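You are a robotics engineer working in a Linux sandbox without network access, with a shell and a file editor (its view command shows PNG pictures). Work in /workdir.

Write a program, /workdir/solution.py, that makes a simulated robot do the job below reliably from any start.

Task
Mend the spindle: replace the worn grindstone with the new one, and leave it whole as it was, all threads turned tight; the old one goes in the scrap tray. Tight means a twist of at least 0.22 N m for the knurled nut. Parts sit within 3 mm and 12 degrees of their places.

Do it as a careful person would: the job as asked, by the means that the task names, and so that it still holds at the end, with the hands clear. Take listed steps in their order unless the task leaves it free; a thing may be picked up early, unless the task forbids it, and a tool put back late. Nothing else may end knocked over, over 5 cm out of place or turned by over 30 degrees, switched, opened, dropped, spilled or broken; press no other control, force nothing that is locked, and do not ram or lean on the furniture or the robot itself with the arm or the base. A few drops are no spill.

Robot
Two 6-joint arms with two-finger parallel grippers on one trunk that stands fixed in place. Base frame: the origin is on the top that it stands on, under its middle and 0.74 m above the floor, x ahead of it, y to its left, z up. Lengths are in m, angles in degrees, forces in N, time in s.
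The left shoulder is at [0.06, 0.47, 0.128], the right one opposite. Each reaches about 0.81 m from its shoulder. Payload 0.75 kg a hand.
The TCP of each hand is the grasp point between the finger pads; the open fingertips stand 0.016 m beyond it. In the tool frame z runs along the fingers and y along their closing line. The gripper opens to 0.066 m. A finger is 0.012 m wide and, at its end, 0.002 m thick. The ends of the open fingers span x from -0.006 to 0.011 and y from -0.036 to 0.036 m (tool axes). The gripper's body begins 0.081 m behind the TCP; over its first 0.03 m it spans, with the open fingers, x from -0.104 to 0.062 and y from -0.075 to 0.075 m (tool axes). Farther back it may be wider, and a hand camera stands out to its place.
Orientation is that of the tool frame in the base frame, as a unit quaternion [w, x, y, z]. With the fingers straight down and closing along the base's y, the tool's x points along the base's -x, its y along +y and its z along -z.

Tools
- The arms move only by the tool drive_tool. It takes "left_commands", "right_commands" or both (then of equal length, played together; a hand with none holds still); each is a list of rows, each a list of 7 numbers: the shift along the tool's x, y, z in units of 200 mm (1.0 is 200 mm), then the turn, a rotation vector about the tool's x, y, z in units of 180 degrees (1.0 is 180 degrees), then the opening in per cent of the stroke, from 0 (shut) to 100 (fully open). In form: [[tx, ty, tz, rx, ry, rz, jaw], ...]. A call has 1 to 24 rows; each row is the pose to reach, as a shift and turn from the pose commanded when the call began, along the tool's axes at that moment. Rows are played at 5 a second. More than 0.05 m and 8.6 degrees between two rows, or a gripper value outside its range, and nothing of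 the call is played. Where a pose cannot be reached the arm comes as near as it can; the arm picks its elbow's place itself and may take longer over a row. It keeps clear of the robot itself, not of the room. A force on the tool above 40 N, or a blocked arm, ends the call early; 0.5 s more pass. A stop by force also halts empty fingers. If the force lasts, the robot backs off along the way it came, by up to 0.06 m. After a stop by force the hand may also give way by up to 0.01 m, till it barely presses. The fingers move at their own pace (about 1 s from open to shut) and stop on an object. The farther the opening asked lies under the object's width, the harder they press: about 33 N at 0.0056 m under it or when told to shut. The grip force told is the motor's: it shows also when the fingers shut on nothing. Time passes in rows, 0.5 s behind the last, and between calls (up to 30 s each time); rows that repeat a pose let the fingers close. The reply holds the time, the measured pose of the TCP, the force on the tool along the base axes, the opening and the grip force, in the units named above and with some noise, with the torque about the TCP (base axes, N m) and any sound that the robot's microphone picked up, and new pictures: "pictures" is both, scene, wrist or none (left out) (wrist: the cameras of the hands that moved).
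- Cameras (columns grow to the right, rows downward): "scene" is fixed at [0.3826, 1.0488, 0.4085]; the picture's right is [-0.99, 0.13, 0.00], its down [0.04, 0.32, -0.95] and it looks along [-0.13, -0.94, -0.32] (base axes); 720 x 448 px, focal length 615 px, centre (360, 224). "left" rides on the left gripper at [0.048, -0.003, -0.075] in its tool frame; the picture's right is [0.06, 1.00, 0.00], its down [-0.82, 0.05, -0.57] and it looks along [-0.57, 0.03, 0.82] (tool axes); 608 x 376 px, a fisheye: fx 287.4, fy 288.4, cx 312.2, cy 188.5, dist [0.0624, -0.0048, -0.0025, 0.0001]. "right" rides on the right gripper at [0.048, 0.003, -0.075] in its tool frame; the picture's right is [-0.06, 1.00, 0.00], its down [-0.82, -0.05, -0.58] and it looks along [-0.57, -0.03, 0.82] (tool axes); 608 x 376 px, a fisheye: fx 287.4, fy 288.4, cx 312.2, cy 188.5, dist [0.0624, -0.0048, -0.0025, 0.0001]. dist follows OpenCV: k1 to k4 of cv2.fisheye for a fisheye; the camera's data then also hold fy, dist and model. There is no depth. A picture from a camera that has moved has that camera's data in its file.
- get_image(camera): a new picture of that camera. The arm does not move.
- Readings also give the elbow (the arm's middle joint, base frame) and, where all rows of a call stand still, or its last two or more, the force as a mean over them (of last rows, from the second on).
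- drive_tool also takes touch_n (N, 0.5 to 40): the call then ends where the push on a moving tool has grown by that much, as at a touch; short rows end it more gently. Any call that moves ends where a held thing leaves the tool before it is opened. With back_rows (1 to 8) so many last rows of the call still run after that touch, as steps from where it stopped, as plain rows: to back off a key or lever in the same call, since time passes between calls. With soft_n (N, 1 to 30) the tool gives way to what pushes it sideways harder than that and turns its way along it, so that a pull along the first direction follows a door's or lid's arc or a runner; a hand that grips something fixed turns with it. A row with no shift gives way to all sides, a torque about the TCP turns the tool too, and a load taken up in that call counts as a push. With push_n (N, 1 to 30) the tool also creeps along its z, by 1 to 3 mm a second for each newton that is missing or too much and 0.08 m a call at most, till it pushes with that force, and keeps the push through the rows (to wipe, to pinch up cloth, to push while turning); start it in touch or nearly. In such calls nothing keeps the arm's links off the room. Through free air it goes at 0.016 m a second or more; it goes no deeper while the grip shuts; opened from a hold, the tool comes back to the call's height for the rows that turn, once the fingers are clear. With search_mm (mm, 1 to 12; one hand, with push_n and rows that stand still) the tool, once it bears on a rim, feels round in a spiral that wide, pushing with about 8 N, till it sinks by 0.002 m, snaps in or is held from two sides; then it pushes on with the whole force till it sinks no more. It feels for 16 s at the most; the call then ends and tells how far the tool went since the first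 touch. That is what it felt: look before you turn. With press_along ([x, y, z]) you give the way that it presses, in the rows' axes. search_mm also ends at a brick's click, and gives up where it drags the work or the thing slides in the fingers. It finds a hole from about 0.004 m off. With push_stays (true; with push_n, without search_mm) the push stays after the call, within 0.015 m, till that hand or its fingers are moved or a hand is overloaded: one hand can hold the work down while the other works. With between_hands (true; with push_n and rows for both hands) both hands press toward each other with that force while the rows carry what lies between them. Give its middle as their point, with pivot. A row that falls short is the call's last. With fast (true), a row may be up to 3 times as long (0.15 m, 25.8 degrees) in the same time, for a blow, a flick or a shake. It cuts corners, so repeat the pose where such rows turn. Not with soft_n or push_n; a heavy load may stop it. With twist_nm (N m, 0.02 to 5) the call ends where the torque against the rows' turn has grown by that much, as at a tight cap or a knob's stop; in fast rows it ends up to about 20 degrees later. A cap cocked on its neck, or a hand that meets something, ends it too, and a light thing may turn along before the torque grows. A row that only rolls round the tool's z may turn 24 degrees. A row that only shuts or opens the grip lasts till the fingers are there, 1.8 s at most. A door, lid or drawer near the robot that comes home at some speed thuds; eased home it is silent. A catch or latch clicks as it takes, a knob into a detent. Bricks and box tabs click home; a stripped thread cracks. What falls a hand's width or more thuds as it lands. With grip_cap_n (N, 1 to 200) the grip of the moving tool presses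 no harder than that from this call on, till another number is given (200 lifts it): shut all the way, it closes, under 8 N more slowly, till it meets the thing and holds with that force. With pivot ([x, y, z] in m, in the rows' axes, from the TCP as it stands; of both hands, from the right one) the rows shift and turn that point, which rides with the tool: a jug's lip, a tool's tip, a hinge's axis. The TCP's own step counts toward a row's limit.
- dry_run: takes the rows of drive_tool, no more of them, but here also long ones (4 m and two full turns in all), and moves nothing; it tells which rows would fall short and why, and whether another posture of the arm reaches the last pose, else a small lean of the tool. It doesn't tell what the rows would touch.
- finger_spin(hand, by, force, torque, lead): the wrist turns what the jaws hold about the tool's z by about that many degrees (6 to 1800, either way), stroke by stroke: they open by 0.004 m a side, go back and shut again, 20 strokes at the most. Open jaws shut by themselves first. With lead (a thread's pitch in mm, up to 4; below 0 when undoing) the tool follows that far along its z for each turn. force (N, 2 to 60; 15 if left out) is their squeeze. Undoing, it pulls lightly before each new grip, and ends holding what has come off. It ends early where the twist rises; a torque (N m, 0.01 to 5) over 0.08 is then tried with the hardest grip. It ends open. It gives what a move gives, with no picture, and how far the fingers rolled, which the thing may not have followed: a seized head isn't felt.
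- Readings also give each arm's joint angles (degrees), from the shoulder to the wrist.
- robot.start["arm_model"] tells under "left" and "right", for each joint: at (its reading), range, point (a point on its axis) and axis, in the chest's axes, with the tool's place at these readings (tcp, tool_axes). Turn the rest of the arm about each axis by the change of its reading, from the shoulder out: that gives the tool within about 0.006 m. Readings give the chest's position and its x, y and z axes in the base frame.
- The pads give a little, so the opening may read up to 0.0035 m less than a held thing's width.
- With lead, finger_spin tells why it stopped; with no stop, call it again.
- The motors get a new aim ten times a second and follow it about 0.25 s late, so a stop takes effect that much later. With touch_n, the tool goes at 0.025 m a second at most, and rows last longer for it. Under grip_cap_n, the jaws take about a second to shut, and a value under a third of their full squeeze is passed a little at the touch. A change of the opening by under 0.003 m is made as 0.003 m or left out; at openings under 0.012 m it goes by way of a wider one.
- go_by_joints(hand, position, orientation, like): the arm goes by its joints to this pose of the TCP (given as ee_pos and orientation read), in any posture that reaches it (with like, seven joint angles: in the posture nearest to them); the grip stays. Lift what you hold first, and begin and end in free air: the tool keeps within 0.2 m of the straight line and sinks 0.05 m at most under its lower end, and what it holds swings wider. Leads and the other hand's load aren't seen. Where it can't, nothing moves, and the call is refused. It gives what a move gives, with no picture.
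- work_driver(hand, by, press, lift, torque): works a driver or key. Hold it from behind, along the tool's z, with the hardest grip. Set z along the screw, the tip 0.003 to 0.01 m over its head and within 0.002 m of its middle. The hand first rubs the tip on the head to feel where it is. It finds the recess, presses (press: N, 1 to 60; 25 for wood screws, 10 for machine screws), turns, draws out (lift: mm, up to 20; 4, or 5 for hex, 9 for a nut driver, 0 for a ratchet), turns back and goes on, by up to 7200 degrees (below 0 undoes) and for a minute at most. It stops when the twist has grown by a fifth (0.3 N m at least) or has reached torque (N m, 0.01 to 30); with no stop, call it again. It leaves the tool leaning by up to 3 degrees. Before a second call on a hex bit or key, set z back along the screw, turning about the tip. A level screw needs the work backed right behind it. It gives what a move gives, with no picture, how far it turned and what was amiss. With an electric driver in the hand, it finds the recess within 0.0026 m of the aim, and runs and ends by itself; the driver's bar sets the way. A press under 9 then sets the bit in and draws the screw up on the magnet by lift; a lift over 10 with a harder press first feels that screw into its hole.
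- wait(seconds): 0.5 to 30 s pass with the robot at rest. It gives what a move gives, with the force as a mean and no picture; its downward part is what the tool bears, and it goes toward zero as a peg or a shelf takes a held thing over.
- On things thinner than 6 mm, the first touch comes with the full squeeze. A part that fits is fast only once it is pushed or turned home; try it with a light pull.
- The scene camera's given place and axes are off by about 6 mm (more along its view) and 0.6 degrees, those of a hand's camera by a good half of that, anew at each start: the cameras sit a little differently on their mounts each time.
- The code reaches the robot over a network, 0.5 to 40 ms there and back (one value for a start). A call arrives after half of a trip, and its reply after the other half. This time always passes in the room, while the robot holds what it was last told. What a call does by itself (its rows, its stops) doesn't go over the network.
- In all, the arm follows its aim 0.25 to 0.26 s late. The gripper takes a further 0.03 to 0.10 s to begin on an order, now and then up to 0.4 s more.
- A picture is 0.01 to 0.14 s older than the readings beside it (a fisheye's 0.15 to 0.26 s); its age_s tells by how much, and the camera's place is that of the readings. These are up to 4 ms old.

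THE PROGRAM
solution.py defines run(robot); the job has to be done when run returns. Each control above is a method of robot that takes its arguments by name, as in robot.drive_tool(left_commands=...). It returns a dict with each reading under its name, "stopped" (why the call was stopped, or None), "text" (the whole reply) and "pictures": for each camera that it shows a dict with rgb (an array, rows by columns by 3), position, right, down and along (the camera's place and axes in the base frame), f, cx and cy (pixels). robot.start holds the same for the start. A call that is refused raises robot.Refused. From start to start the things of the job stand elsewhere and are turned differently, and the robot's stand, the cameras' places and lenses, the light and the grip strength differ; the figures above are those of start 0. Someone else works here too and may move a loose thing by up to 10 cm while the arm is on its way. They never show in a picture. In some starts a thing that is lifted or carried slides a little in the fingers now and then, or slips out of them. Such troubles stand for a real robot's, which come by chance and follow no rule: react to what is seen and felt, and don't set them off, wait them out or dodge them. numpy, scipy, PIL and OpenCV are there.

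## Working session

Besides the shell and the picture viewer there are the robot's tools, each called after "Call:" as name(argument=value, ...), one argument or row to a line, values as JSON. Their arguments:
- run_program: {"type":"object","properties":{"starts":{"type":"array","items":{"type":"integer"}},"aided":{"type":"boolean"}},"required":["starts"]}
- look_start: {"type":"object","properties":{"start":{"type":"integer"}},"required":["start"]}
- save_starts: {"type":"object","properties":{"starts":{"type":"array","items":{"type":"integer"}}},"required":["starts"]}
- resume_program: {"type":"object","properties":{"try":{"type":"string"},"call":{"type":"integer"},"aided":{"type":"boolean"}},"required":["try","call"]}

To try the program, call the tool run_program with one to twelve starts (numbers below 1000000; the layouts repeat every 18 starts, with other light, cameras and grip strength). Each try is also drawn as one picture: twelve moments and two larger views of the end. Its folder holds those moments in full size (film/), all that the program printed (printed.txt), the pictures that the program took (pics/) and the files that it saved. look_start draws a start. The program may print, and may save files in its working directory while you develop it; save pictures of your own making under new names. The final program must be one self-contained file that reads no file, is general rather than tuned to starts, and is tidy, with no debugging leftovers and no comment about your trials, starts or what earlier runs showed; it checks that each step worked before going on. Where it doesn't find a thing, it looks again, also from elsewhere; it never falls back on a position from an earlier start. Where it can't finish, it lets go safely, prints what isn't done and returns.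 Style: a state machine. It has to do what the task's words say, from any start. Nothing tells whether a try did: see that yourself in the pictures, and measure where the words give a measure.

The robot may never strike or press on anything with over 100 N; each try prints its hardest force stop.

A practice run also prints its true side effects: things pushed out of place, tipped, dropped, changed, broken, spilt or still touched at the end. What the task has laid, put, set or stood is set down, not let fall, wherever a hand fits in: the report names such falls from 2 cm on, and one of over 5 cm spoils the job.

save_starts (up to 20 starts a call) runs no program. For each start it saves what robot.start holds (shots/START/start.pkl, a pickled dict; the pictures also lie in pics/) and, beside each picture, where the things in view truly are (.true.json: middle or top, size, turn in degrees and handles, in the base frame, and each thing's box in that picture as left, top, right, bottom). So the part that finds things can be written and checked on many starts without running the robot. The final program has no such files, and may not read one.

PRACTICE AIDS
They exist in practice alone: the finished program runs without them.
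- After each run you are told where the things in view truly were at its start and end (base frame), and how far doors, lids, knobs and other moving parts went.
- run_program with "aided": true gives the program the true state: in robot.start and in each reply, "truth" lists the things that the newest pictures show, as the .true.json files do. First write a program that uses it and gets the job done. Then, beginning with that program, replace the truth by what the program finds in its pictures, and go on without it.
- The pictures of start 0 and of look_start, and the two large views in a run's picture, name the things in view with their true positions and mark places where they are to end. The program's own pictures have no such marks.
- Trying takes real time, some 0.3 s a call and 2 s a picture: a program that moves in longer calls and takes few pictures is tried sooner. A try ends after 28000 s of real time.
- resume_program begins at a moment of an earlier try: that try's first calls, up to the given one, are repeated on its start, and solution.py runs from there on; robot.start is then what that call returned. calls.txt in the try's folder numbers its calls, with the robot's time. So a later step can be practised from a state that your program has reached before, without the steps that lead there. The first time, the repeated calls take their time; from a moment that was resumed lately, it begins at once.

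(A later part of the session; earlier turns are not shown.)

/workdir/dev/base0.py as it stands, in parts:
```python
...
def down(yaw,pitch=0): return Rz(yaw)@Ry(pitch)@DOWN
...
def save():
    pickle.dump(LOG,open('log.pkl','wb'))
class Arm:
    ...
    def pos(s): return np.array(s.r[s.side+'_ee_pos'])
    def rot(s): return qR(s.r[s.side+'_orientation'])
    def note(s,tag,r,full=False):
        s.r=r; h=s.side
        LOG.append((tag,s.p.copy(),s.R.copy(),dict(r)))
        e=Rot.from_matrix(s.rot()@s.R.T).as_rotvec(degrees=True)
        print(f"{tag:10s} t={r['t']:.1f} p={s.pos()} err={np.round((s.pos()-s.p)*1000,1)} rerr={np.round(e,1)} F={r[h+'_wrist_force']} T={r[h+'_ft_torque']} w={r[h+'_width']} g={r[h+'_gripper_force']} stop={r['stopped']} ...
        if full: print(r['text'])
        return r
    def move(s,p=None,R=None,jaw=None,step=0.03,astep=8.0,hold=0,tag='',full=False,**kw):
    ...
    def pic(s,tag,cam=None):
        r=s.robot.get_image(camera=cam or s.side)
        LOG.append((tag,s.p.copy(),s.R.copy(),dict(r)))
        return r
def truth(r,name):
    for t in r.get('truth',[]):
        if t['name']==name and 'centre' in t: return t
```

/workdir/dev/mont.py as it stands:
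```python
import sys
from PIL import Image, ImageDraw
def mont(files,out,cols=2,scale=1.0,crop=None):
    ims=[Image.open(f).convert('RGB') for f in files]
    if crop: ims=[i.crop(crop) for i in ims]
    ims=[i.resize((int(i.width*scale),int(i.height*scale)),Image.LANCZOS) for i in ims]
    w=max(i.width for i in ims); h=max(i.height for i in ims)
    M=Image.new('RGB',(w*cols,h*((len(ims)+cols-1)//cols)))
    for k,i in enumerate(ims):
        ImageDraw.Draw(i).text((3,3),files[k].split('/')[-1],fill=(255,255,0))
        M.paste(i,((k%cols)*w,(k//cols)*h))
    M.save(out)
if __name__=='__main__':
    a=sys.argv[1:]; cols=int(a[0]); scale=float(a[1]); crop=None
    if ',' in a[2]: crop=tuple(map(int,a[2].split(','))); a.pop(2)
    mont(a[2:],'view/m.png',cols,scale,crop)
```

View /workdir/view/m.png

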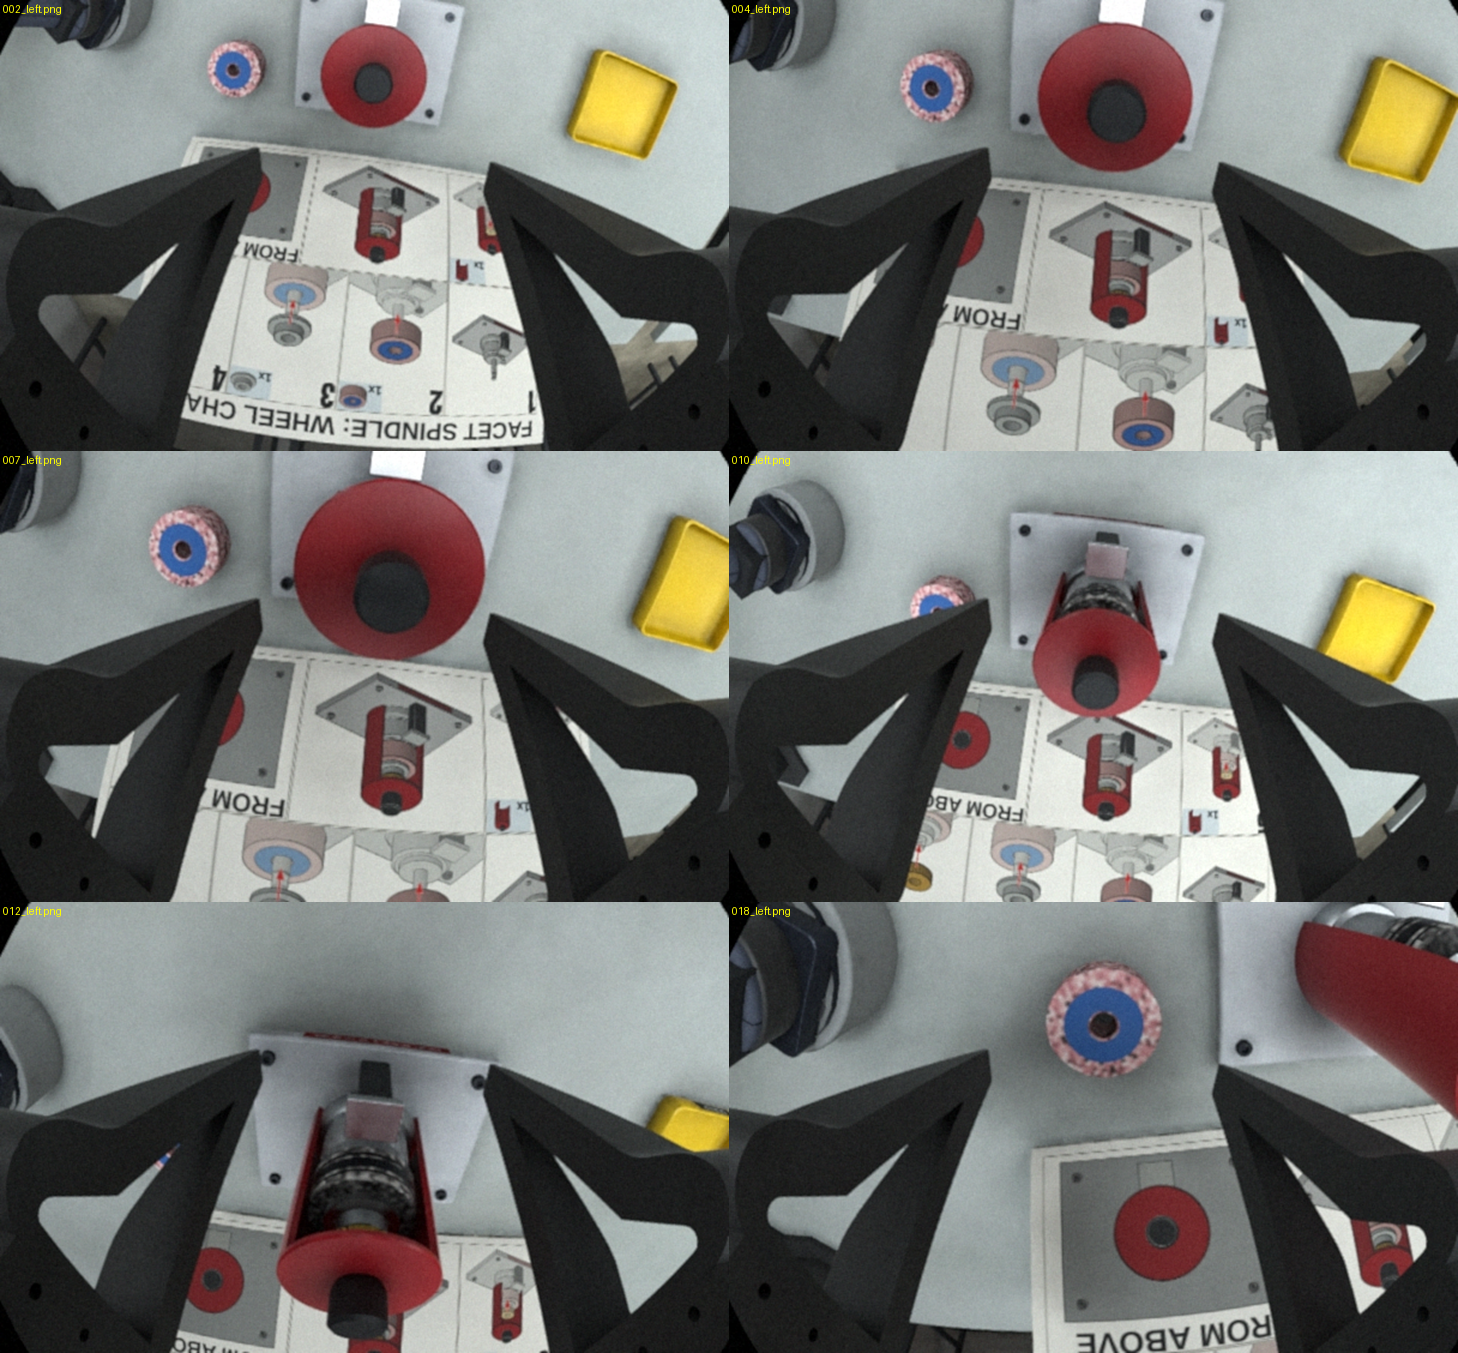

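```bash
cd /workdir && cat > dev/cam.py <<'EOF'
import numpy as np, cv2, pickle, json
from scipy.spatial.transform import Rotation as Rot
from scipy.optimize import least_squares
np.set_printoptions(precision=4, suppress=True, linewidth=160)
class Cam:
    def __init__(s,d):
        s.d=d; s.rgb=d.get('rgb'); s.p=np.array(d['position'],float)
        M=np.array([d['right'],d['down'],d['along']],float).T
        u,_,v=np.linalg.svd(M); s.R=u@v
        s.fx=d['f']; s.fy=d.get('fy',d['f']); s.cx=d['cx']; s.cy=d['cy']; s.k=d.get('dist')
    def projc(s,Q):
        Q=np.atleast_2d(Q)
        if s.k is None: return np.c_[s.fx*Q[:,0]/Q[:,2]+s.cx,s.fy*Q[:,1]/Q[:,2]+s.cy]
        r=np.hypot(Q[:,0],Q[:,1])+1e-12; t=np.arctan2(r,Q[:,2]); k=s.k
        td=t*(1+k[0]*t**2+k[1]*t**4+k[2]*t**6+k[3]*t**8)
        return np.c_[s.fx*td*Q[:,0]/r+s.cx,s.fy*td*Q[:,1]/r+s.cy]
    def proj(s,P): return s.projc((np.atleast_2d(P)-s.p)@s.R)
    def rayc(s,uv):
        uv=np.atleast_2d(uv).astype(float); x=(uv[:,0]-s.cx)/s.fx; y=(uv[:,1]-s.cy)/s.fy
        if s.k is None:
            Q=np.c_[x,y,np.ones(len(x))]; return Q/np.linalg.norm(Q,axis=1)[:,None]
        td=np.hypot(x,y)+1e-12; t=td.copy(); k=s.k
        for _ in range(12): t=td/(1+k[0]*t**2+k[1]*t**4+k[2]*t**6+k[3]*t**8)
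        return np.c_[np.sin(t)*x/td,np.sin(t)*y/td,np.cos(t)]
    def ray(s,uv): return s.rayc(uv)@s.R.T
    def onz(s,uv,z):
        d=s.ray(uv); return s.p+d*((z-s.p[2])/d[:,2])[:,None]
def Rz(d): return Rot.from_euler('z',d,degrees=True).as_matrix()
def qR(q): return Rot.from_quat([q[1],q[2],q[3],q[0]]).as_matrix()
def ortho(cam,c,yaw,z,half=0.11,res=0.00025):
    n=int(2*half/res); g=(np.arange(n)+.5)*res-half
    X,Y=np.meshgrid(g,-g); P=np.c_[X.ravel(),Y.ravel(),np.zeros(n*n)]@Rz(yaw).T+[c[0],c[1],z]
    uv=cam.proj(P).astype(np.float32)
    return cv2.remap(cam.rgb,uv[:,0].reshape(n,n),uv[:,1].reshape(n,n),cv2.INTER_CUBIC)
def pics(run):
    L=pickle.load(open(run+'/log.pkl','rb')); out={}; last=None
    for tag,p,R,r in L:
        if 't' in r: last=r
        for c,d in r.get('pictures',{}).items():
            out[tag if c!='scene' else tag+'_scene']=(Cam(d),last,r)
    return out
def show(im,name='view/m.png'): cv2.imwrite(name,im[:,:,::-1])
EOF
cat > dev/t1.py <<'EOF'
import sys; sys.path.insert(0,'dev')
from cam import *
P=pics('runs/002_start0')
ims=[]
for c in [P['p4'][0],P['p5'][0],Cam(pickle.load(open('shots/0/start.pkl','rb'))['pictures']['scene']),Cam(pickle.load(open('shots/17/start.pkl','rb'))['pictures']['scene'])]:
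    k=len(ims)
    im=ortho(c,(0.2475,0.1768) if k<3 else (0.2475,-0.106),-135 if k<3 else 135,0.012,0.11,0.00035)
    n=im.shape[0]
    for g in range(-10,11,2):
        x=int((g/100+0.11)/0.00035)
        cv2.line(im,(x,0),(x,12),(255,0,0)); cv2.line(im,(0,x),(12,x),(255,0,0))
    cv2.drawMarker(im,(n//2,n//2),(0,255,0))
    ims.append(im)
show(np.vstack([np.hstack(ims[:2]),np.hstack(ims[2:])]))
EOF
python3 dev/t1.py
```

```text
(no output)
```

View /workdir/view/m.png

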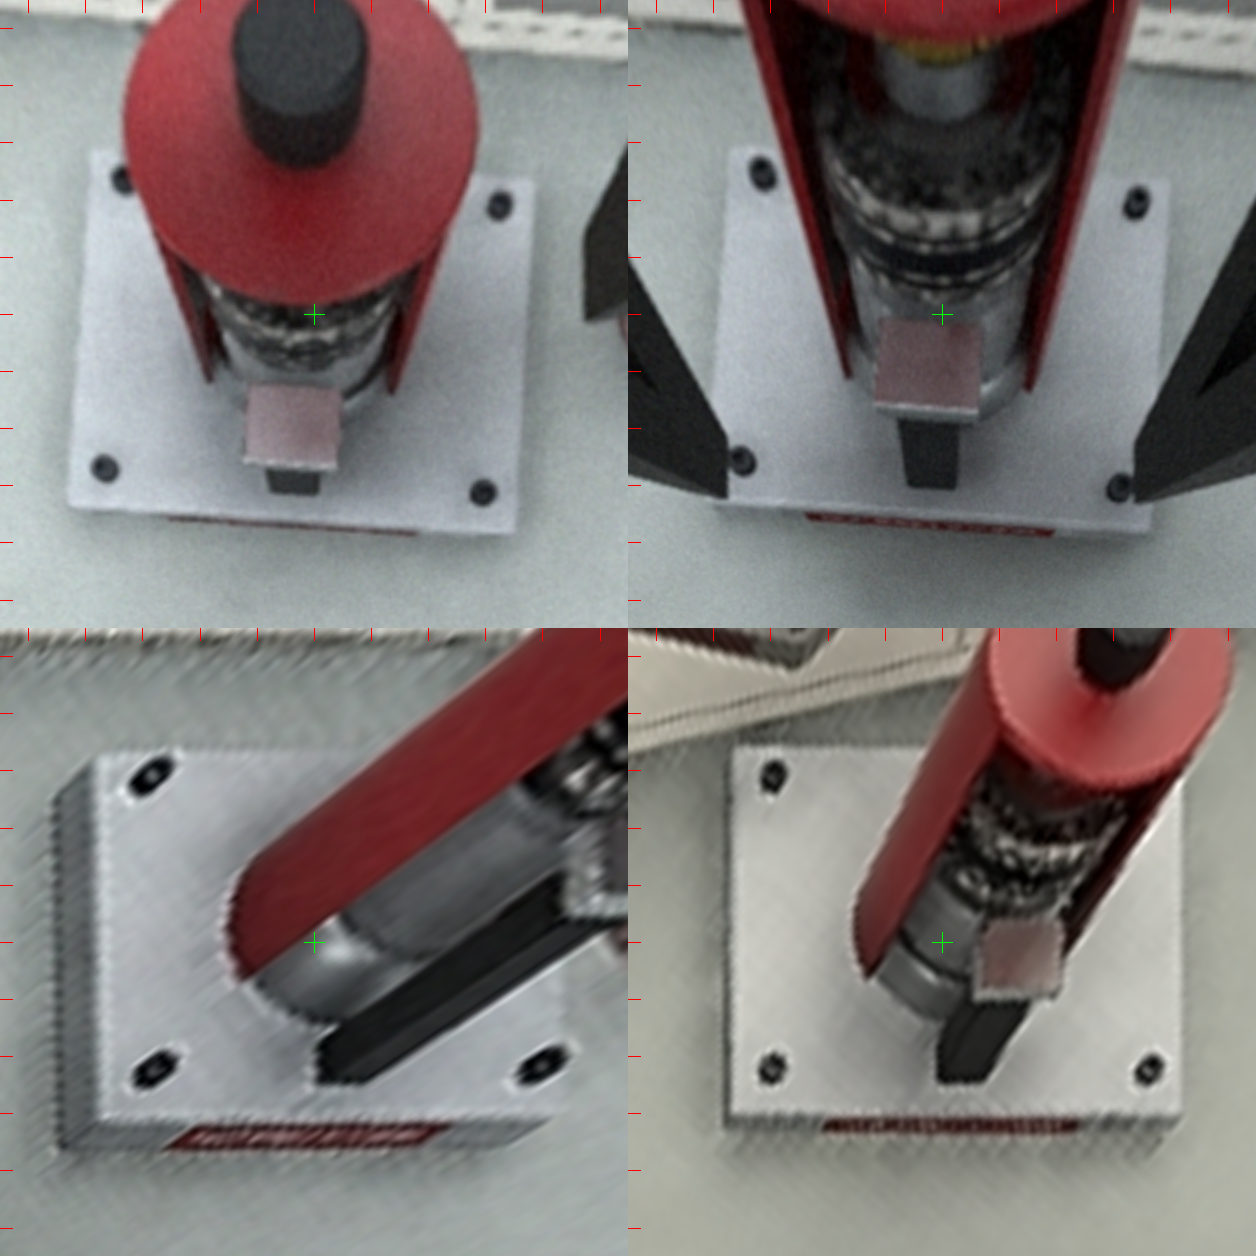

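```bash
cd /workdir && cat >> dev/base0.py <<'EOF'
def settle(a,p,R,n=4,tol=0.0006,tag='settle'):
    p=np.array(p,float)
    for i in range(n):
        e=p-a.pos(); re=Rot.from_matrix(R@a.rot().T).as_rotvec()
        if np.linalg.norm(e)<tol and np.degrees(np.linalg.norm(re))<0.4: break
        a.move(a.p+e,Rot.from_rotvec(re).as_matrix()@a.R,tag=tag,hold=1)
def tr(a,*names):
    for n in names:
        t=truth(a.r,n)
        if t: print('     ',n,t['centre'],t['size'],'yaw',t['yaw'],'tilt',t['tilt'],t['foot_top_z'])
EOF
cat > dev/e2.py <<'EOF'
def run(robot):
    a=Arm(robot,'left')
    S=np.array([0.2475,0.1768,0]); D=down(-45)
    a.move(S+[0,0,0.22],D,tag='over')
    a.move(S+[0,0,0.17],D,tag='over',hold=1); settle(a,S+[0,0,0.17],D); a.pic('g170')
    a.move(a.p+[0,0,-0.022],tag='down',hold=1); a.pic('g148')
    a.move(jaw=0,tag='shut',hold=2,full=True); a.pic('gshut'); a.pic('gshut','scene'); tr(a,'wheel guard')
    for k in range(3):
        a.move(a.p+[0,0,0.01],tag='lift',step=0.005,hold=1,pictures='wrist'); tr(a,'wheel guard')
    a.move(a.p+[0,0,0.11],tag='lift',step=0.015,hold=1); a.pic('glift'); a.pic('glift','scene'); tr(a,'wheel guard')
    a.move([0.33,0.32,0.28],down(-30),tag='carry',hold=1); a.pic('gcarry'); tr(a,'wheel guard')
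    a.move([0.33,0.32,0.15],tag='lower',hold=1); a.pic('glow'); tr(a,'wheel guard')
    a.move([0.33,0.32,0.125],tag='touch',step=0.004,touch_n=4,full=True); a.pic('gtouch'); tr(a,'wheel guard')
    a.p=a.pos(); 
    a.move(jaw=100,tag='open',hold=1); a.pic('gopen'); tr(a,'wheel guard')
    a.move(a.p+[0,0,0.07],tag='up',hold=1); a.pic('gup'); tr(a,'wheel guard')
    a.move(S+[-0.05,0.05,0.20],D,tag='look',hold=2); a.pic('n1')
    a.move(S+[-0.07,0.07,0.11],D,tag='look',hold=2); a.pic('n2')
    a.move(S+[-0.07,0.07,0.16],D,tag='look',hold=2)
    a.move(S+[-0.02,0.02,0.16],D,tag='look',hold=2); a.pic('n3')
    a.move(S+[0,0,0.15],D,tag='look',hold=2); a.pic('n4'); a.pic('n4','scene')
    save()
EOF
cat dev/base0.py dev/e2.py > solution.py
```

```text
(no output)
```

Call:
run_program(
  starts=[0],
  aided=true,
)

```text
start 0: the program ran to its end; ended at 32 s after 38 calls; force stops 0; side effects: none; picture: runs/003_start0/film.png
truly, at the start (base frame, m): new grindstone middle [0.165, 0.057, 0.013], turned 56.0 degrees; clamp flange middle [0.247, 0.177, 0.093], turned -135.0 degrees; knurled nut middle [0.247, 0.177, 0.107], turned -135.0 degrees; wheel guard middle [0.248, 0.177, 0.08], turned -135.0 degrees; worn grindstone middle [0.247, 0.177, 0.074], turned -135.0 degrees; scrap tray top [0.453, 0.396, 0.004], turned -135.0 degrees; scrap tray middle [0.453, 0.396, 0.011], turned -135.0 degrees; leaflet middle [0.398, 0.029, 0.133], turned -136.0 degrees
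truly, at the end (base frame, m): new grindstone middle [0.165, 0.057, 0.013], turned 56.0 degrees; clamp flange middle [0.247, 0.177, 0.093], turned -135.0 degrees; knurled nut middle [0.247, 0.177, 0.107], turned -135.0 degrees; wheel guard middle [0.33, 0.318, 0.068], turned -121.0 degrees; worn grindstone middle [0.247, 0.177, 0.074], turned -135.0 degrees; scrap tray top [0.453, 0.396, 0.004], turned -135.0 degrees; leaflet middle [0.398, 0.029, 0.133], turned -136.0 degrees; scrap tray middle [0.453, 0.396, 0.011], turned -135.0 degrees
] F=[-3.6, 2.2, -3.6] T=[-0.11, -0.17, 0.01] w=0.025 g=32.7 stop=stopped in row 7 (left hand): the force on the tool changed by as much as was asked; the commanded pose now lies on the row's line, as far along as the tool got
t: 21.3
left_ee_pos: [0.3299, 0.3202, 0.1376]
left_orientation: [-0.001, 0.256, 0.967, 0.002]
left_wrist_force: [-3.6, 2.2, -3.6]
left_ft_torque: [-0.11, -0.17, 0.01]
left_width: 0.025
left_gripper_force: 32.7
left_joint angles: [29.1, -6.5, 0.0, 115.1, -0.2, 71.6, -0.6]
left_elbow: [0.0819, 0.458, 0.4331]
right_ee_pos: [0.3007, -0.47, 0.3252]
right_orientation: [-0.006, 0.001, 1.0, 0.0]
right_wrist_force: [0.0, -0.8, 0.8]
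right_ft_torque: [0.0, -0.05, -0.01]
right_width: 0.066
right_gripper_force: 0.2
right_joint angles: [0.1, -19.1, 0.0, 90.8, 0.0, 109.0, 0.1]
right_elbow: [0.0183, -0.4701, 0.4312]
left joints allow a turn about the tool's z of: [170.0, -170.0]
chest position: [0.0, 0.0001, 0.1279]
chest axes: [[1.0, 0.0, 0.0], [0.0, 1.0, 0.0], [0.0, 0.0, 1.0]]
stopped in row 7 (left hand): the force on the tool changed by as much as was asked; the commanded pose now lies on the row's line, as far along as the tool got
      wheel guard [0.329, 0.318, 0.068] [0.077, 0.076, 0.135] yaw -121.0 tilt 1 [0.0, 0.136]
open       t=22.8 p=[0.3295 0.3202 0.1377] err=[-0.4  0.   0.1] rerr=[ 0.3  0.2 -0.1] F=[-2.9, 1.6, -1.3] T=[-0.02, -0.21, -0.04] w=0.0658 g=0.1 stop=None
      wheel guard [0.33, 0.318, 0.068] [0.077, 0.076, 0.135] yaw -121.0 tilt 0 [0.0, 0.135]
up         t=24.1 p=[0.3308 0.3191 0.2002] err=[ 0.9 -1.1 -7.4] rerr=[ 0.6  0.9 -0.1] F=[0.8, -0.7, -4.3] T=[-0.08, -0.18, -0.02] w=0.0658 g=0.0 stop=None
      wheel guard [0.33, 0.318, 0.068] [0.077, 0.076, 0.135] yaw -121.0 tilt 0 [0.0, 0.135]
look       t=26.3 p=[0.1995 0.2273 0.1987] err=[ 2.   0.5 -1.3] rerr=[0.5 0.  0.2] F=[1.9, -3.4, 2.7] T=[0.12, 0.16, -0.01] w=0.0658 g=0.1 stop=None
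look       t=28.0 p=[0.1796 0.2465 0.1108] err=[ 2.1 -0.3  0.8] rerr=[-0.  -0.4  0.2] F=[1.4, -1.5, 3.4] T=[0.12, 0.14, 0.02] w=0.0658 g=0.0 stop=None
look       t=29.3 p=[0.1773 0.247  0.1545] err=[-0.2  0.2 -5.5] rerr=[1.  0.2 0.2] F=[0.4, -0.7, -3.9] T=[-0.2, -0.02, 0.0] w=0.0658 g=0.0 stop=None
look       t=30.8 p=[0.2272 0.1999 0.1593] err=[-0.3  3.1 -0.7] rerr=[ 0.4 -0.   0.2] F=[-2.9, 3.4, -2.9] T=[-0.19, -0.09, 0.02] w=0.0658 g=0.0 stop=None
look       t=31.9 p=[0.2483 0.1804 0.1497] err=[ 0.8  3.6 -0.3] rerr=[0.8 0.2 0.2] F=[-2.6, 5.2, -1.5] T=[0.16, 0.12, 0.04] w=0.0658 g=0.0 stop=None
```

```bash
cd /workdir && R=$(ls -d runs/* | tail -1); echo $R; cut -c1-230 $R/printed.txt | grep -v '^right_\|^chest\|^left_' | head -70; ls $R/pics | grep png | tr '\n' ' '
```

```text
runs/003_start0
over       t=2.2 p=[0.2468 0.1818 0.2204] err=[-0.7  5.   0.4] rerr=[0.9 0.3 0.2] F=[-2.2, 3.2, -3.3] T=[0.18, 0.13, -0.01] w=0.066 g=0.1 stop=None
over       t=3.3 p=[0.2489 0.1775 0.1735] err=[1.4 0.7 3.5] rerr=[ 0.1 -0.1 -0. ] F=[-0.2, -0.3, 2.3] T=[0.15, 0.15, 0.01] w=0.066 g=0.0 stop=None
settle     t=4.2 p=[0.2474 0.1761 0.1692] err=[ 1.3 -0.   2.7] rerr=[ 0.1 -0.3 -0.1] F=[0.6, -0.2, 3.9] T=[0.11, 0.14, -0.02] w=0.066 g=0.1 stop=None
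settle     t=5.1 p=[0.2471 0.176  0.169 ] err=[ 0.9 -0.8  1.7] rerr=[ 0.1 -0.4 -0.2] F=[0.2, -1.5, 2.0] T=[0.09, -0.05, 0.02] w=0.066 g=0.1 stop=None
settle     t=6.0 p=[0.2481 0.1767 0.1688] err=[ 1.5 -0.9  0.5] rerr=[ 0.2 -0.4 -0.4] F=[0.0, -0.8, 1.3] T=[-0.03, -0.1, 0.01] w=0.066 g=0.0 stop=None
settle     t=6.9 p=[0.2471 0.1774 0.1687] err=[ 1.1 -0.3 -0.8] rerr=[ 0.4 -0.3 -0.3] F=[0.8, 0.5, -0.3] T=[-0.12, -0.19, 0.0] w=0.066 g=0.1 stop=None
down       t=7.8 p=[0.2475 0.1773 0.1506] err=[ 1.5 -0.4  3.1] rerr=[ 0.1 -0.4 -0.2] F=[0.0, -1.3, 3.1] T=[0.18, 0.04, 0.01] w=0.066 g=0.0 stop=None
shut       t=9.5 p=[0.2505 0.18   0.1494] err=[4.5 2.3 1.9] rerr=[ 0.4 -0.5  0.2] F=[1.3, 1.2, 4.8] T=[0.07, -0.03, -0.01] w=0.025 g=32.8 stop=None
t: 9.5
left joints allow a turn about the tool's z of: [180.0, -160.0]
      wheel guard [0.248, 0.177, 0.08] [0.077, 0.076, 0.135] yaw -135.0 tilt 0 [0.012, 0.147]
lift       t=10.9 p=[0.2482 0.181  0.1516] err=[ 2.2  3.3 -5.9] rerr=[ 1.  -0.   0.3] F=[-1.3, 3.1, -4.7] T=[-0.18, -0.31, -0.04] w=0.025 g=33.2 stop=None
      wheel guard [0.246, 0.177, 0.082] [0.077, 0.076, 0.135] yaw -135.0 tilt 1 [0.014, 0.15]
lift       t=12.2 p=[0.2473 0.1807 0.1592] err=[ 1.3  3.  -8.3] rerr=[1.4 0.4 0.2] F=[-0.7, 0.8, -5.3] T=[-0.12, -0.09, -0.04] w=0.025 g=32.8 stop=None
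      wheel guard [0.245, 0.177, 0.09] [0.077, 0.076, 0.135] yaw -135.0 tilt 1 [0.021, 0.158]
lift       t=13.5 p=[0.247  0.1802 0.1677] err=[ 1.   2.5 -9.8] rerr=[1.9 0.6 0.2] F=[0.9, 1.1, -5.5] T=[-0.12, -0.13, -0.05] w=0.025 g=32.8 stop=None
      wheel guard [0.244, 0.177, 0.098] [0.077, 0.076, 0.135] yaw -135.0 tilt 0 [0.03, 0.166]
lift       t=15.8 p=[0.2459 0.1782 0.2816] err=[-0.1  0.5 -5.9] rerr=[1.1 0.2 0.2] F=[-2.2, 5.1, -6.7] T=[-0.09, -0.15, 0.02] w=0.025 g=32.9 stop=None
      wheel guard [0.243, 0.174, 0.212] [0.077, 0.076, 0.135] yaw -135.0 tilt 1 [0.144, 0.28]
carry      t=17.7 p=[0.332  0.3173 0.2792] err=[ 2.  -2.7 -0.8] rerr=[ 0.6  0.8 -0.3] F=[5.9, -2.9, 2.4] T=[0.04, 0.19, -0.03] w=0.025 g=33.1 stop=None
      wheel guard [0.332, 0.315, 0.21] [0.077, 0.076, 0.135] yaw -121.0 tilt 1 [0.141, 0.278]
lower      t=19.5 p=[0.3305 0.3188 0.1546] err=[ 0.5 -1.2  4.6] rerr=[ 0.1 -0.1 -0. ] F=[0.4, -0.5, 2.0] T=[0.08, 0.19, 0.03] w=0.025 g=33.6 stop=None
      wheel guard [0.331, 0.316, 0.085] [0.077, 0.076, 0.135] yaw -121.0 tilt 2 [0.016, 0.154]
touch      t=21.3 p=[0.3299 0.3202 0.1376] err=[-0.1  0.2 12.6] rerr=[0.3 0.1 0.3] F=[-3.6, 2.2, -3.6] T=[-0.11, -0.17, 0.01] w=0.025 g=32.7 stop=stopped in row 7 (left hand): the force on the tool changed by as much as was asked;
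t: 21.3
left joints allow a turn about the tool's z of: [170.0, -170.0]
stopped in row 7 (left hand): the force on the tool changed by as much as was asked; the commanded pose now lies on the row's line, as far along as the tool got
      wheel guard [0.329, 0.318, 0.068] [0.077, 0.076, 0.135] yaw -121.0 tilt 1 [0.0, 0.136]
open       t=22.8 p=[0.3295 0.3202 0.1377] err=[-0.4  0.   0.1] rerr=[ 0.3  0.2 -0.1] F=[-2.9, 1.6, -1.3] T=[-0.02, -0.21, -0.04] w=0.0658 g=0.1 stop=None
      wheel guard [0.33, 0.318, 0.068] [0.077, 0.076, 0.135] yaw -121.0 tilt 0 [0.0, 0.135]
up         t=24.1 p=[0.3308 0.3191 0.2002] err=[ 0.9 -1.1 -7.4] rerr=[ 0.6  0.9 -0.1] F=[0.8, -0.7, -4.3] T=[-0.08, -0.18, -0.02] w=0.0658 g=0.0 stop=None
      wheel guard [0.33, 0.318, 0.068] [0.077, 0.076, 0.135] yaw -121.0 tilt 0 [0.0, 0.135]
look       t=26.3 p=[0.1995 0.2273 0.1987] err=[ 2.   0.5 -1.3] rerr=[0.5 0.  0.2] F=[1.9, -3.4, 2.7] T=[0.12, 0.16, -0.01] w=0.0658 g=0.1 stop=None
look       t=28.0 p=[0.1796 0.2465 0.1108] err=[ 2.1 -0.3  0.8] rerr=[-0.  -0.4  0.2] F=[1.4, -1.5, 3.4] T=[0.12, 0.14, 0.02] w=0.0658 g=0.0 stop=None
look       t=29.3 p=[0.1773 0.247  0.1545] err=[-0.2  0.2 -5.5] rerr=[1.  0.2 0.2] F=[0.4, -0.7, -3.9] T=[-0.2, -0.02, 0.0] w=0.0658 g=0.0 stop=None
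look       t=30.8 p=[0.2272 0.1999 0.1593] err=[-0.3  3.1 -0.7] rerr=[ 0.4 -0.   0.2] F=[-2.9, 3.4, -2.9] T=[-0.19, -0.09, 0.02] w=0.0658 g=0.0 stop=None
look       t=31.9 p=[0.2483 0.1804 0.1497] err=[ 0.8  3.6 -0.3] rerr=[0.8 0.2 0.2] F=[-2.6, 5.2, -1.5] T=[0.16, 0.12, 0.04] w=0.0658 g=0.0 stop=None
000_left.png 000_right.png 000_scene.png 008_left.png 010_left.png 012_left.png 013_scene.png 014_left.png 015_left.png 016_left.png 019_left.png 020_scene.png 022_left.png 024_left.png 027_left.png 029_left.png 031_left.png 033_left.png 036_left.png 039_left.png 041_left.png 042_scene.png 
```

```bash
cd /workdir && P=runs/003_start0/pics; python3 dev/mont.py 2 1.2 $P/012_left.png $P/019_left.png $P/033_left.png $P/036_left.png $P/039_left.png $P/041_left.png
```

```text
(no output)
```

View /workdir/view/m.png

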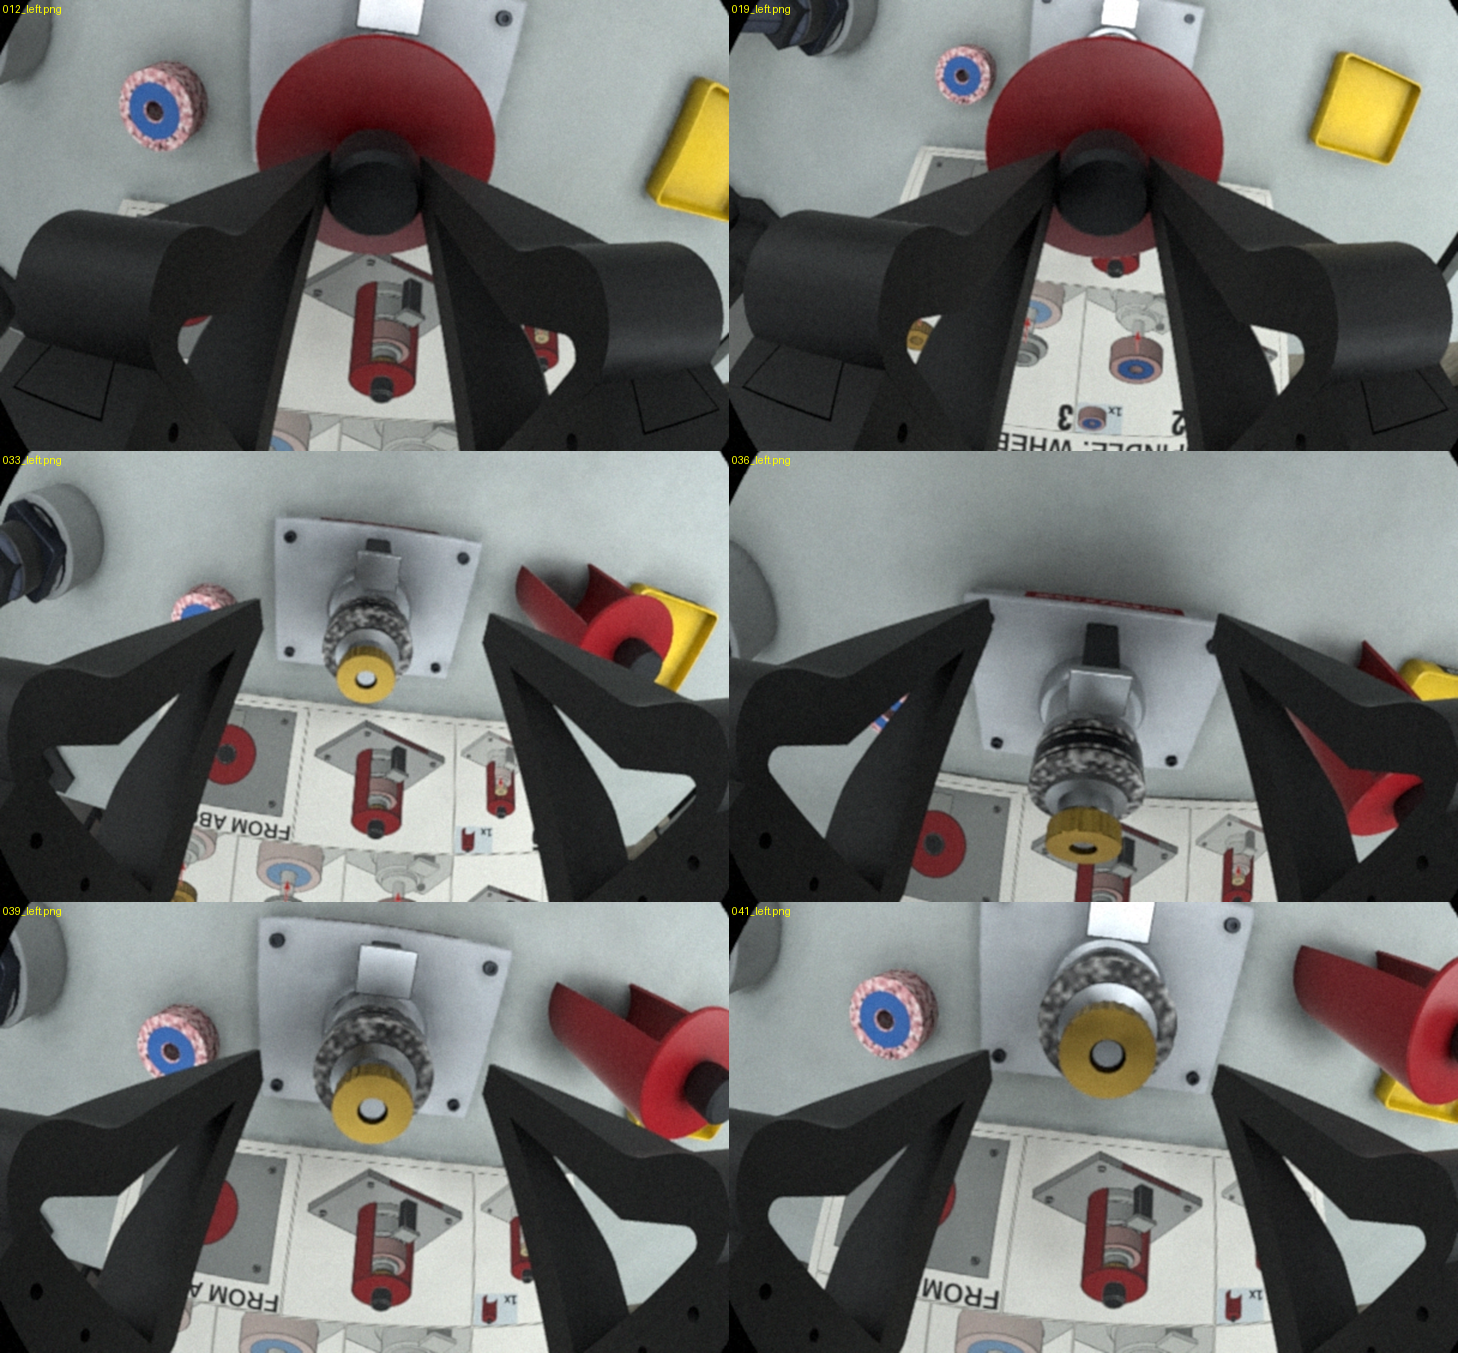

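```bash
cd /workdir && cat > dev/e3.py <<'EOF'
def brief(r): print('\n'.join(l for l in r['text'].split('\n') if not l.startswith(('right_','chest','left_elbow','t:'))))
def run(robot):
    a=Arm(robot,'left')
    S=np.array([0.2505,0.1803,0]); D=down(-45)
    a.p=np.array([0.2475,0.1768,0.15]); a.R=D
    a.move(S+[0,0,0.135],D,tag='over',hold=1); settle(a,S+[0,0,0.135],D,n=2); a.pic('n135')
    a.move(a.p+[0,0,-0.023],tag='down',hold=1); settle(a,S+[0,0,0.113],D,n=2); a.pic('n113')
    a.move(jaw=0,tag='shut',hold=2); a.pic('nshut'); tr(a,'knurled nut')
    for k in range(6):
        r=robot.finger_spin(hand='left',by=-360,force=30,lead=-1.5); a.note('spin',r); brief(r); a.r['truth']=a.pic('spin%d'%k)['truth']; tr(a,'knurled nut','clamp flange','worn grindstone')
        if r['left_width']<0.036: break
    save()
EOF
cat dev/base0.py dev/e3.py > solution.py
```

```text
(no output)
```

Call:
resume_program(
  try="003_start0",
  call=38,
  aided=true,
)

```text
start 0: the program ran to its end; ended at 267 s after 22 calls; force stops 0; side effects: none; picture: runs/004_start0/film.png
truly, at the start (base frame, m): new grindstone middle [0.165, 0.057, 0.013], turned 56.0 degrees; clamp flange middle [0.247, 0.177, 0.093], turned -135.0 degrees; knurled nut middle [0.247, 0.177, 0.107], turned -135.0 degrees; wheel guard middle [0.248, 0.177, 0.08], turned -135.0 degrees; worn grindstone middle [0.247, 0.177, 0.074], turned -135.0 degrees; scrap tray top [0.453, 0.396, 0.004], turned -135.0 degrees; scrap tray middle [0.453, 0.396, 0.011], turned -135.0 degrees; leaflet middle [0.398, 0.029, 0.133], turned -136.0 degrees
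truly, at the end (base frame, m): new grindstone middle [0.165, 0.057, 0.013], turned 56.0 degrees; clamp flange middle [0.247, 0.177, 0.093], turned -135.0 degrees; knurled nut middle [0.247, 0.177, 0.117], turned -157.0 degrees; wheel guard middle [0.33, 0.318, 0.068], turned -121.0 degrees; worn grindstone middle [0.247, 0.177, 0.074], turned -135.0 degrees; scrap tray top [0.453, 0.396, 0.004], turned -135.0 degrees; leaflet middle [0.398, 0.029, 0.133], turned -136.0 degrees; scrap tray middle [0.453, 0.396, 0.011], turned -135.0 degrees
.247, 0.177, 0.093] [0.04, 0.04, 0.014] yaw -135.0 tilt 0 [0.086, 0.1]
      worn grindstone [0.247, 0.177, 0.074] [0.058, 0.058, 0.025] yaw -135.0 tilt 0 [0.061, 0.086]
spin       t=185.6 p=[0.2494 0.1806 0.1117] err=[ 3.9 -2.1  1.9] rerr=[ 1.2  0.2 -6.9] F=[-1.6, 2.2, -0.4] T=[-0.19, -0.08, 0.05] w=0.0465 g=0.0 stop=None
left_ee_pos: [0.2494, 0.1806, 0.1117]
left_orientation: [-0.009, 0.439, 0.899, 0.007]
left_wrist_force: [-1.6, 2.2, -0.4]
left_mean force: [-1.66, 2.54, -1.13]
left_ft_torque: [-0.19, -0.08, 0.05]
left_width: 0.0465
left_gripper_force: 0.0
left_joint angles: [56.9, 2.6, 0.0, 109.7, -0.1, 69.1, 4.9]
fingers rolled: -360.0
strokes: 4
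      knurled nut [0.247, 0.177, 0.114] [0.034, 0.034, 0.014] yaw -153.0 tilt 0 [0.107, 0.121]
      clamp flange [0.247, 0.177, 0.093] [0.04, 0.04, 0.014] yaw -135.0 tilt 0 [0.086, 0.1]
      worn grindstone [0.247, 0.177, 0.074] [0.058, 0.058, 0.025] yaw -135.0 tilt 0 [0.061, 0.086]
spin       t=233.7 p=[0.2496 0.1804 0.1126] err=[ 4.1 -2.3  2.8] rerr=[  1.9  -1.2 111.6] F=[-0.8, 1.0, -0.8] T=[-0.19, -0.05, 0.04] w=0.0452 g=0.0 stop=None
left_ee_pos: [0.2496, 0.1804, 0.1126]
left_orientation: [0.003, -0.548, 0.837, 0.013]
left_wrist_force: [-0.8, 1.0, -0.8]
left_mean force: [-0.65, 1.52, -0.61]
left_ft_torque: [-0.19, -0.05, 0.04]
left_width: 0.0452
left_gripper_force: 0.0
left_joint angles: [57.0, 2.6, 0.0, 109.5, -0.4, 69.3, 123.5]
fingers rolled: -360.0
strokes: 5
      knurled nut [0.247, 0.177, 0.116] [0.034, 0.034, 0.014] yaw -156.0 tilt 0 [0.109, 0.123]
      clamp flange [0.247, 0.177, 0.093] [0.04, 0.04, 0.014] yaw -135.0 tilt 0 [0.086, 0.1]
      worn grindstone [0.247, 0.177, 0.074] [0.058, 0.058, 0.025] yaw -135.0 tilt 0 [0.061, 0.086]
spin       t=267.0 p=[0.2492 0.18   0.1121] err=[ 3.7 -2.7  2.3] rerr=[  1.6  -1.3 109.7] F=[0.1, -0.1, -0.8] T=[-0.17, -0.06, 0.02] w=0.046 g=0.1 stop=None
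left_ee_pos: [0.2492, 0.18, 0.1121]
left_orientation: [0.004, -0.534, 0.845, 0.011]
left_wrist_force: [0.1, -0.1, -0.8]
left_mean force: [0.18, -0.25, -0.62]
left_ft_torque: [-0.17, -0.06, 0.02]
left_width: 0.046
left_gripper_force: 0.1
left_joint angles: [57.1, 2.5, 0.0, 109.7, -0.5, 69.0, 121.9]
fingers rolled: -360.0
strokes: 3
      knurled nut [0.247, 0.177, 0.117] [0.034, 0.034, 0.014] yaw -157.0 tilt 0 [0.11, 0.124]
      clamp flange [0.247, 0.177, 0.093] [0.04, 0.04, 0.014] yaw -135.0 tilt 0 [0.086, 0.1]
      worn grindstone [0.247, 0.177, 0.074] [0.058, 0.058, 0.025] yaw -135.0 tilt 0 [0.061, 0.086]
```

```bash
cd /workdir && R=$(ls -d runs/* | tail -1); echo $R; cut -c1-330 $R/printed.txt | grep -v '^right_\|^chest\|^left_' | head -70; ls $R/pics | grep png | tr '\n' ' '
```

```text
runs/004_start0
over       t=32.9 p=[0.2525 0.1805 0.1392] err=[2.  0.2 4.2] rerr=[ 0.1 -0.4  0.2] F=[-0.5, -0.6, 2.2] T=[0.17, 0.13, 0.02] w=0.0658 g=0.0 stop=None
settle     t=33.8 p=[0.2521 0.1804 0.1348] err=[3.6 0.3 4. ] rerr=[ 0.  -0.5 -0.1] F=[-0.3, -1.2, 2.3] T=[0.18, 0.01, -0.01] w=0.0658 g=0.1 stop=None
settle     t=34.7 p=[0.2508 0.1809 0.1335] err=[3.9 0.9 2.5] rerr=[ 0.1 -0.4  0.2] F=[0.5, -1.0, 1.9] T=[0.06, -0.03, 0.0] w=0.0658 g=0.1 stop=None
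down       t=35.6 p=[0.2519 0.179  0.1122] err=[ 5.  -1.   4.2] rerr=[ 0.  -0.5  0.2] F=[0.5, -0.3, 2.4] T=[0.21, 0.07, 0.0] w=0.0658 g=0.1 stop=None
settle     t=36.5 p=[0.2505 0.1789 0.112 ] err=[ 5.  -2.4  3.2] rerr=[ 0.1 -0.4  0.1] F=[0.6, -1.9, 2.0] T=[-0.15, -0.08, -0.04] w=0.0658 g=0.0 stop=None
settle     t=37.4 p=[0.2488 0.1815 0.1094] err=[ 3.3 -1.2 -0.4] rerr=[ 0.6 -0.   0.1] F=[3.7, -4.1, 0.3] T=[0.12, 0.09, 0.0] w=0.0658 g=0.1 stop=None
shut       t=39.1 p=[0.2484 0.1815 0.1091] err=[ 2.9 -1.2 -0.7] rerr=[ 0.7 -0.1  0.1] F=[3.2, -3.4, 0.2] T=[-0.05, 0.28, -0.01] w=0.0315 g=32.8 stop=None
      knurled nut [0.247, 0.177, 0.107] [0.034, 0.034, 0.014] yaw -135.0 tilt 0 [0.1, 0.114]
spin       t=75.1 p=[0.2489 0.1811 0.1091] err=[ 3.4 -1.6 -0.7] rerr=[ 0.6  0.4 -1.5] F=[1.0, -0.2, -0.3] T=[0.19, 0.01, -0.02] w=0.049 g=0.1 stop=None
fingers rolled: -360.0
strokes: 4
      knurled nut [0.247, 0.177, 0.109] [0.034, 0.034, 0.014] yaw -139.0 tilt 0 [0.102, 0.116]
      clamp flange [0.247, 0.177, 0.093] [0.04, 0.04, 0.014] yaw -135.0 tilt 0 [0.086, 0.1]
      worn grindstone [0.247, 0.177, 0.074] [0.058, 0.058, 0.025] yaw -135.0 tilt 0 [0.061, 0.086]
spin       t=112.3 p=[0.2502 0.1811 0.1094] err=[ 4.7 -1.6 -0.4] rerr=[ 1.   0.3 -3. ] F=[1.0, -0.5, 0.5] T=[0.12, 0.06, -0.04] w=0.0475 g=0.0 stop=None
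fingers rolled: -360.0
strokes: 4
      knurled nut [0.247, 0.177, 0.11] [0.034, 0.034, 0.014] yaw -144.0 tilt 0 [0.103, 0.117]
      clamp flange [0.247, 0.177, 0.093] [0.04, 0.04, 0.014] yaw -135.0 tilt 0 [0.086, 0.1]
      worn grindstone [0.247, 0.177, 0.074] [0.058, 0.058, 0.025] yaw -135.0 tilt 0 [0.061, 0.086]
spin       t=149.4 p=[0.2504 0.1809 0.1106] err=[ 4.9 -1.8  0.8] rerr=[ 1.2  0.5 -4.9] F=[0.9, -2.1, 0.6] T=[0.16, 0.03, 0.01] w=0.0467 g=0.1 stop=None
fingers rolled: -360.0
strokes: 4
      knurled nut [0.247, 0.177, 0.112] [0.034, 0.034, 0.014] yaw -150.0 tilt 0 [0.105, 0.119]
      clamp flange [0.247, 0.177, 0.093] [0.04, 0.04, 0.014] yaw -135.0 tilt 0 [0.086, 0.1]
      worn grindstone [0.247, 0.177, 0.074] [0.058, 0.058, 0.025] yaw -135.0 tilt 0 [0.061, 0.086]
spin       t=185.6 p=[0.2494 0.1806 0.1117] err=[ 3.9 -2.1  1.9] rerr=[ 1.2  0.2 -6.9] F=[-1.6, 2.2, -0.4] T=[-0.19, -0.08, 0.05] w=0.0465 g=0.0 stop=None
fingers rolled: -360.0
strokes: 4
      knurled nut [0.247, 0.177, 0.114] [0.034, 0.034, 0.014] yaw -153.0 tilt 0 [0.107, 0.121]
      clamp flange [0.247, 0.177, 0.093] [0.04, 0.04, 0.014] yaw -135.0 tilt 0 [0.086, 0.1]
      worn grindstone [0.247, 0.177, 0.074] [0.058, 0.058, 0.025] yaw -135.0 tilt 0 [0.061, 0.086]
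spin       t=233.7 p=[0.2496 0.1804 0.1126] err=[ 4.1 -2.3  2.8] rerr=[  1.9  -1.2 111.6] F=[-0.8, 1.0, -0.8] T=[-0.19, -0.05, 0.04] w=0.0452 g=0.0 stop=None
fingers rolled: -360.0
strokes: 5
      knurled nut [0.247, 0.177, 0.116] [0.034, 0.034, 0.014] yaw -156.0 tilt 0 [0.109, 0.123]
      clamp flange [0.247, 0.177, 0.093] [0.04, 0.04, 0.014] yaw -135.0 tilt 0 [0.086, 0.1]
      worn grindstone [0.247, 0.177, 0.074] [0.058, 0.058, 0.025] yaw -135.0 tilt 0 [0.061, 0.086]
spin       t=267.0 p=[0.2492 0.18   0.1121] err=[ 3.7 -2.7  2.3] rerr=[  1.6  -1.3 109.7] F=[0.1, -0.1, -0.8] T=[-0.17, -0.06, 0.02] w=0.046 g=0.1 stop=None
fingers rolled: -360.0
strokes: 3
      knurled nut [0.247, 0.177, 0.117] [0.034, 0.034, 0.014] yaw -157.0 tilt 0 [0.11, 0.124]
      clamp flange [0.247, 0.177, 0.093] [0.04, 0.04, 0.014] yaw -135.0 tilt 0 [0.086, 0.1]
      worn grindstone [0.247, 0.177, 0.074] [0.058, 0.058, 0.025] yaw -135.0 tilt 0 [0.061, 0.086]
044_scene.png 048_left.png 053_left.png 055_left.png 058_left.png 061_left.png 064_left.png 067_left.png 070_left.png 073_left.png 
```

```bash
cd /workdir && cat > dev/e4.py <<'EOF'
def brief(r): print('\n'.join(l for l in r['text'].split('\n') if not l.startswith(('right_','chest','left_','t:'))))
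def run(robot):
    a=Arm(robot,'left')
    a.move(a.p+[0,0,0.012],jaw=70,tag='up',hold=1); a.pic('up')
    for k in range(6):
        r=robot.finger_spin(hand='left',by=-360,force=20,lead=-1.75); a.note('spin',r); brief(r); a.r['truth']=a.pic('spin%d'%k)['truth']; tr(a,'knurled nut')
        if r['left_width']<0.036: break
    save()
EOF
cat dev/base0.py dev/e4.py > solution.py; tail -3 runs/004_start0/calls.txt
```

```text
58 233.7 s get_image
59 267.0 s finger_spin
60 267.0 s get_image
```

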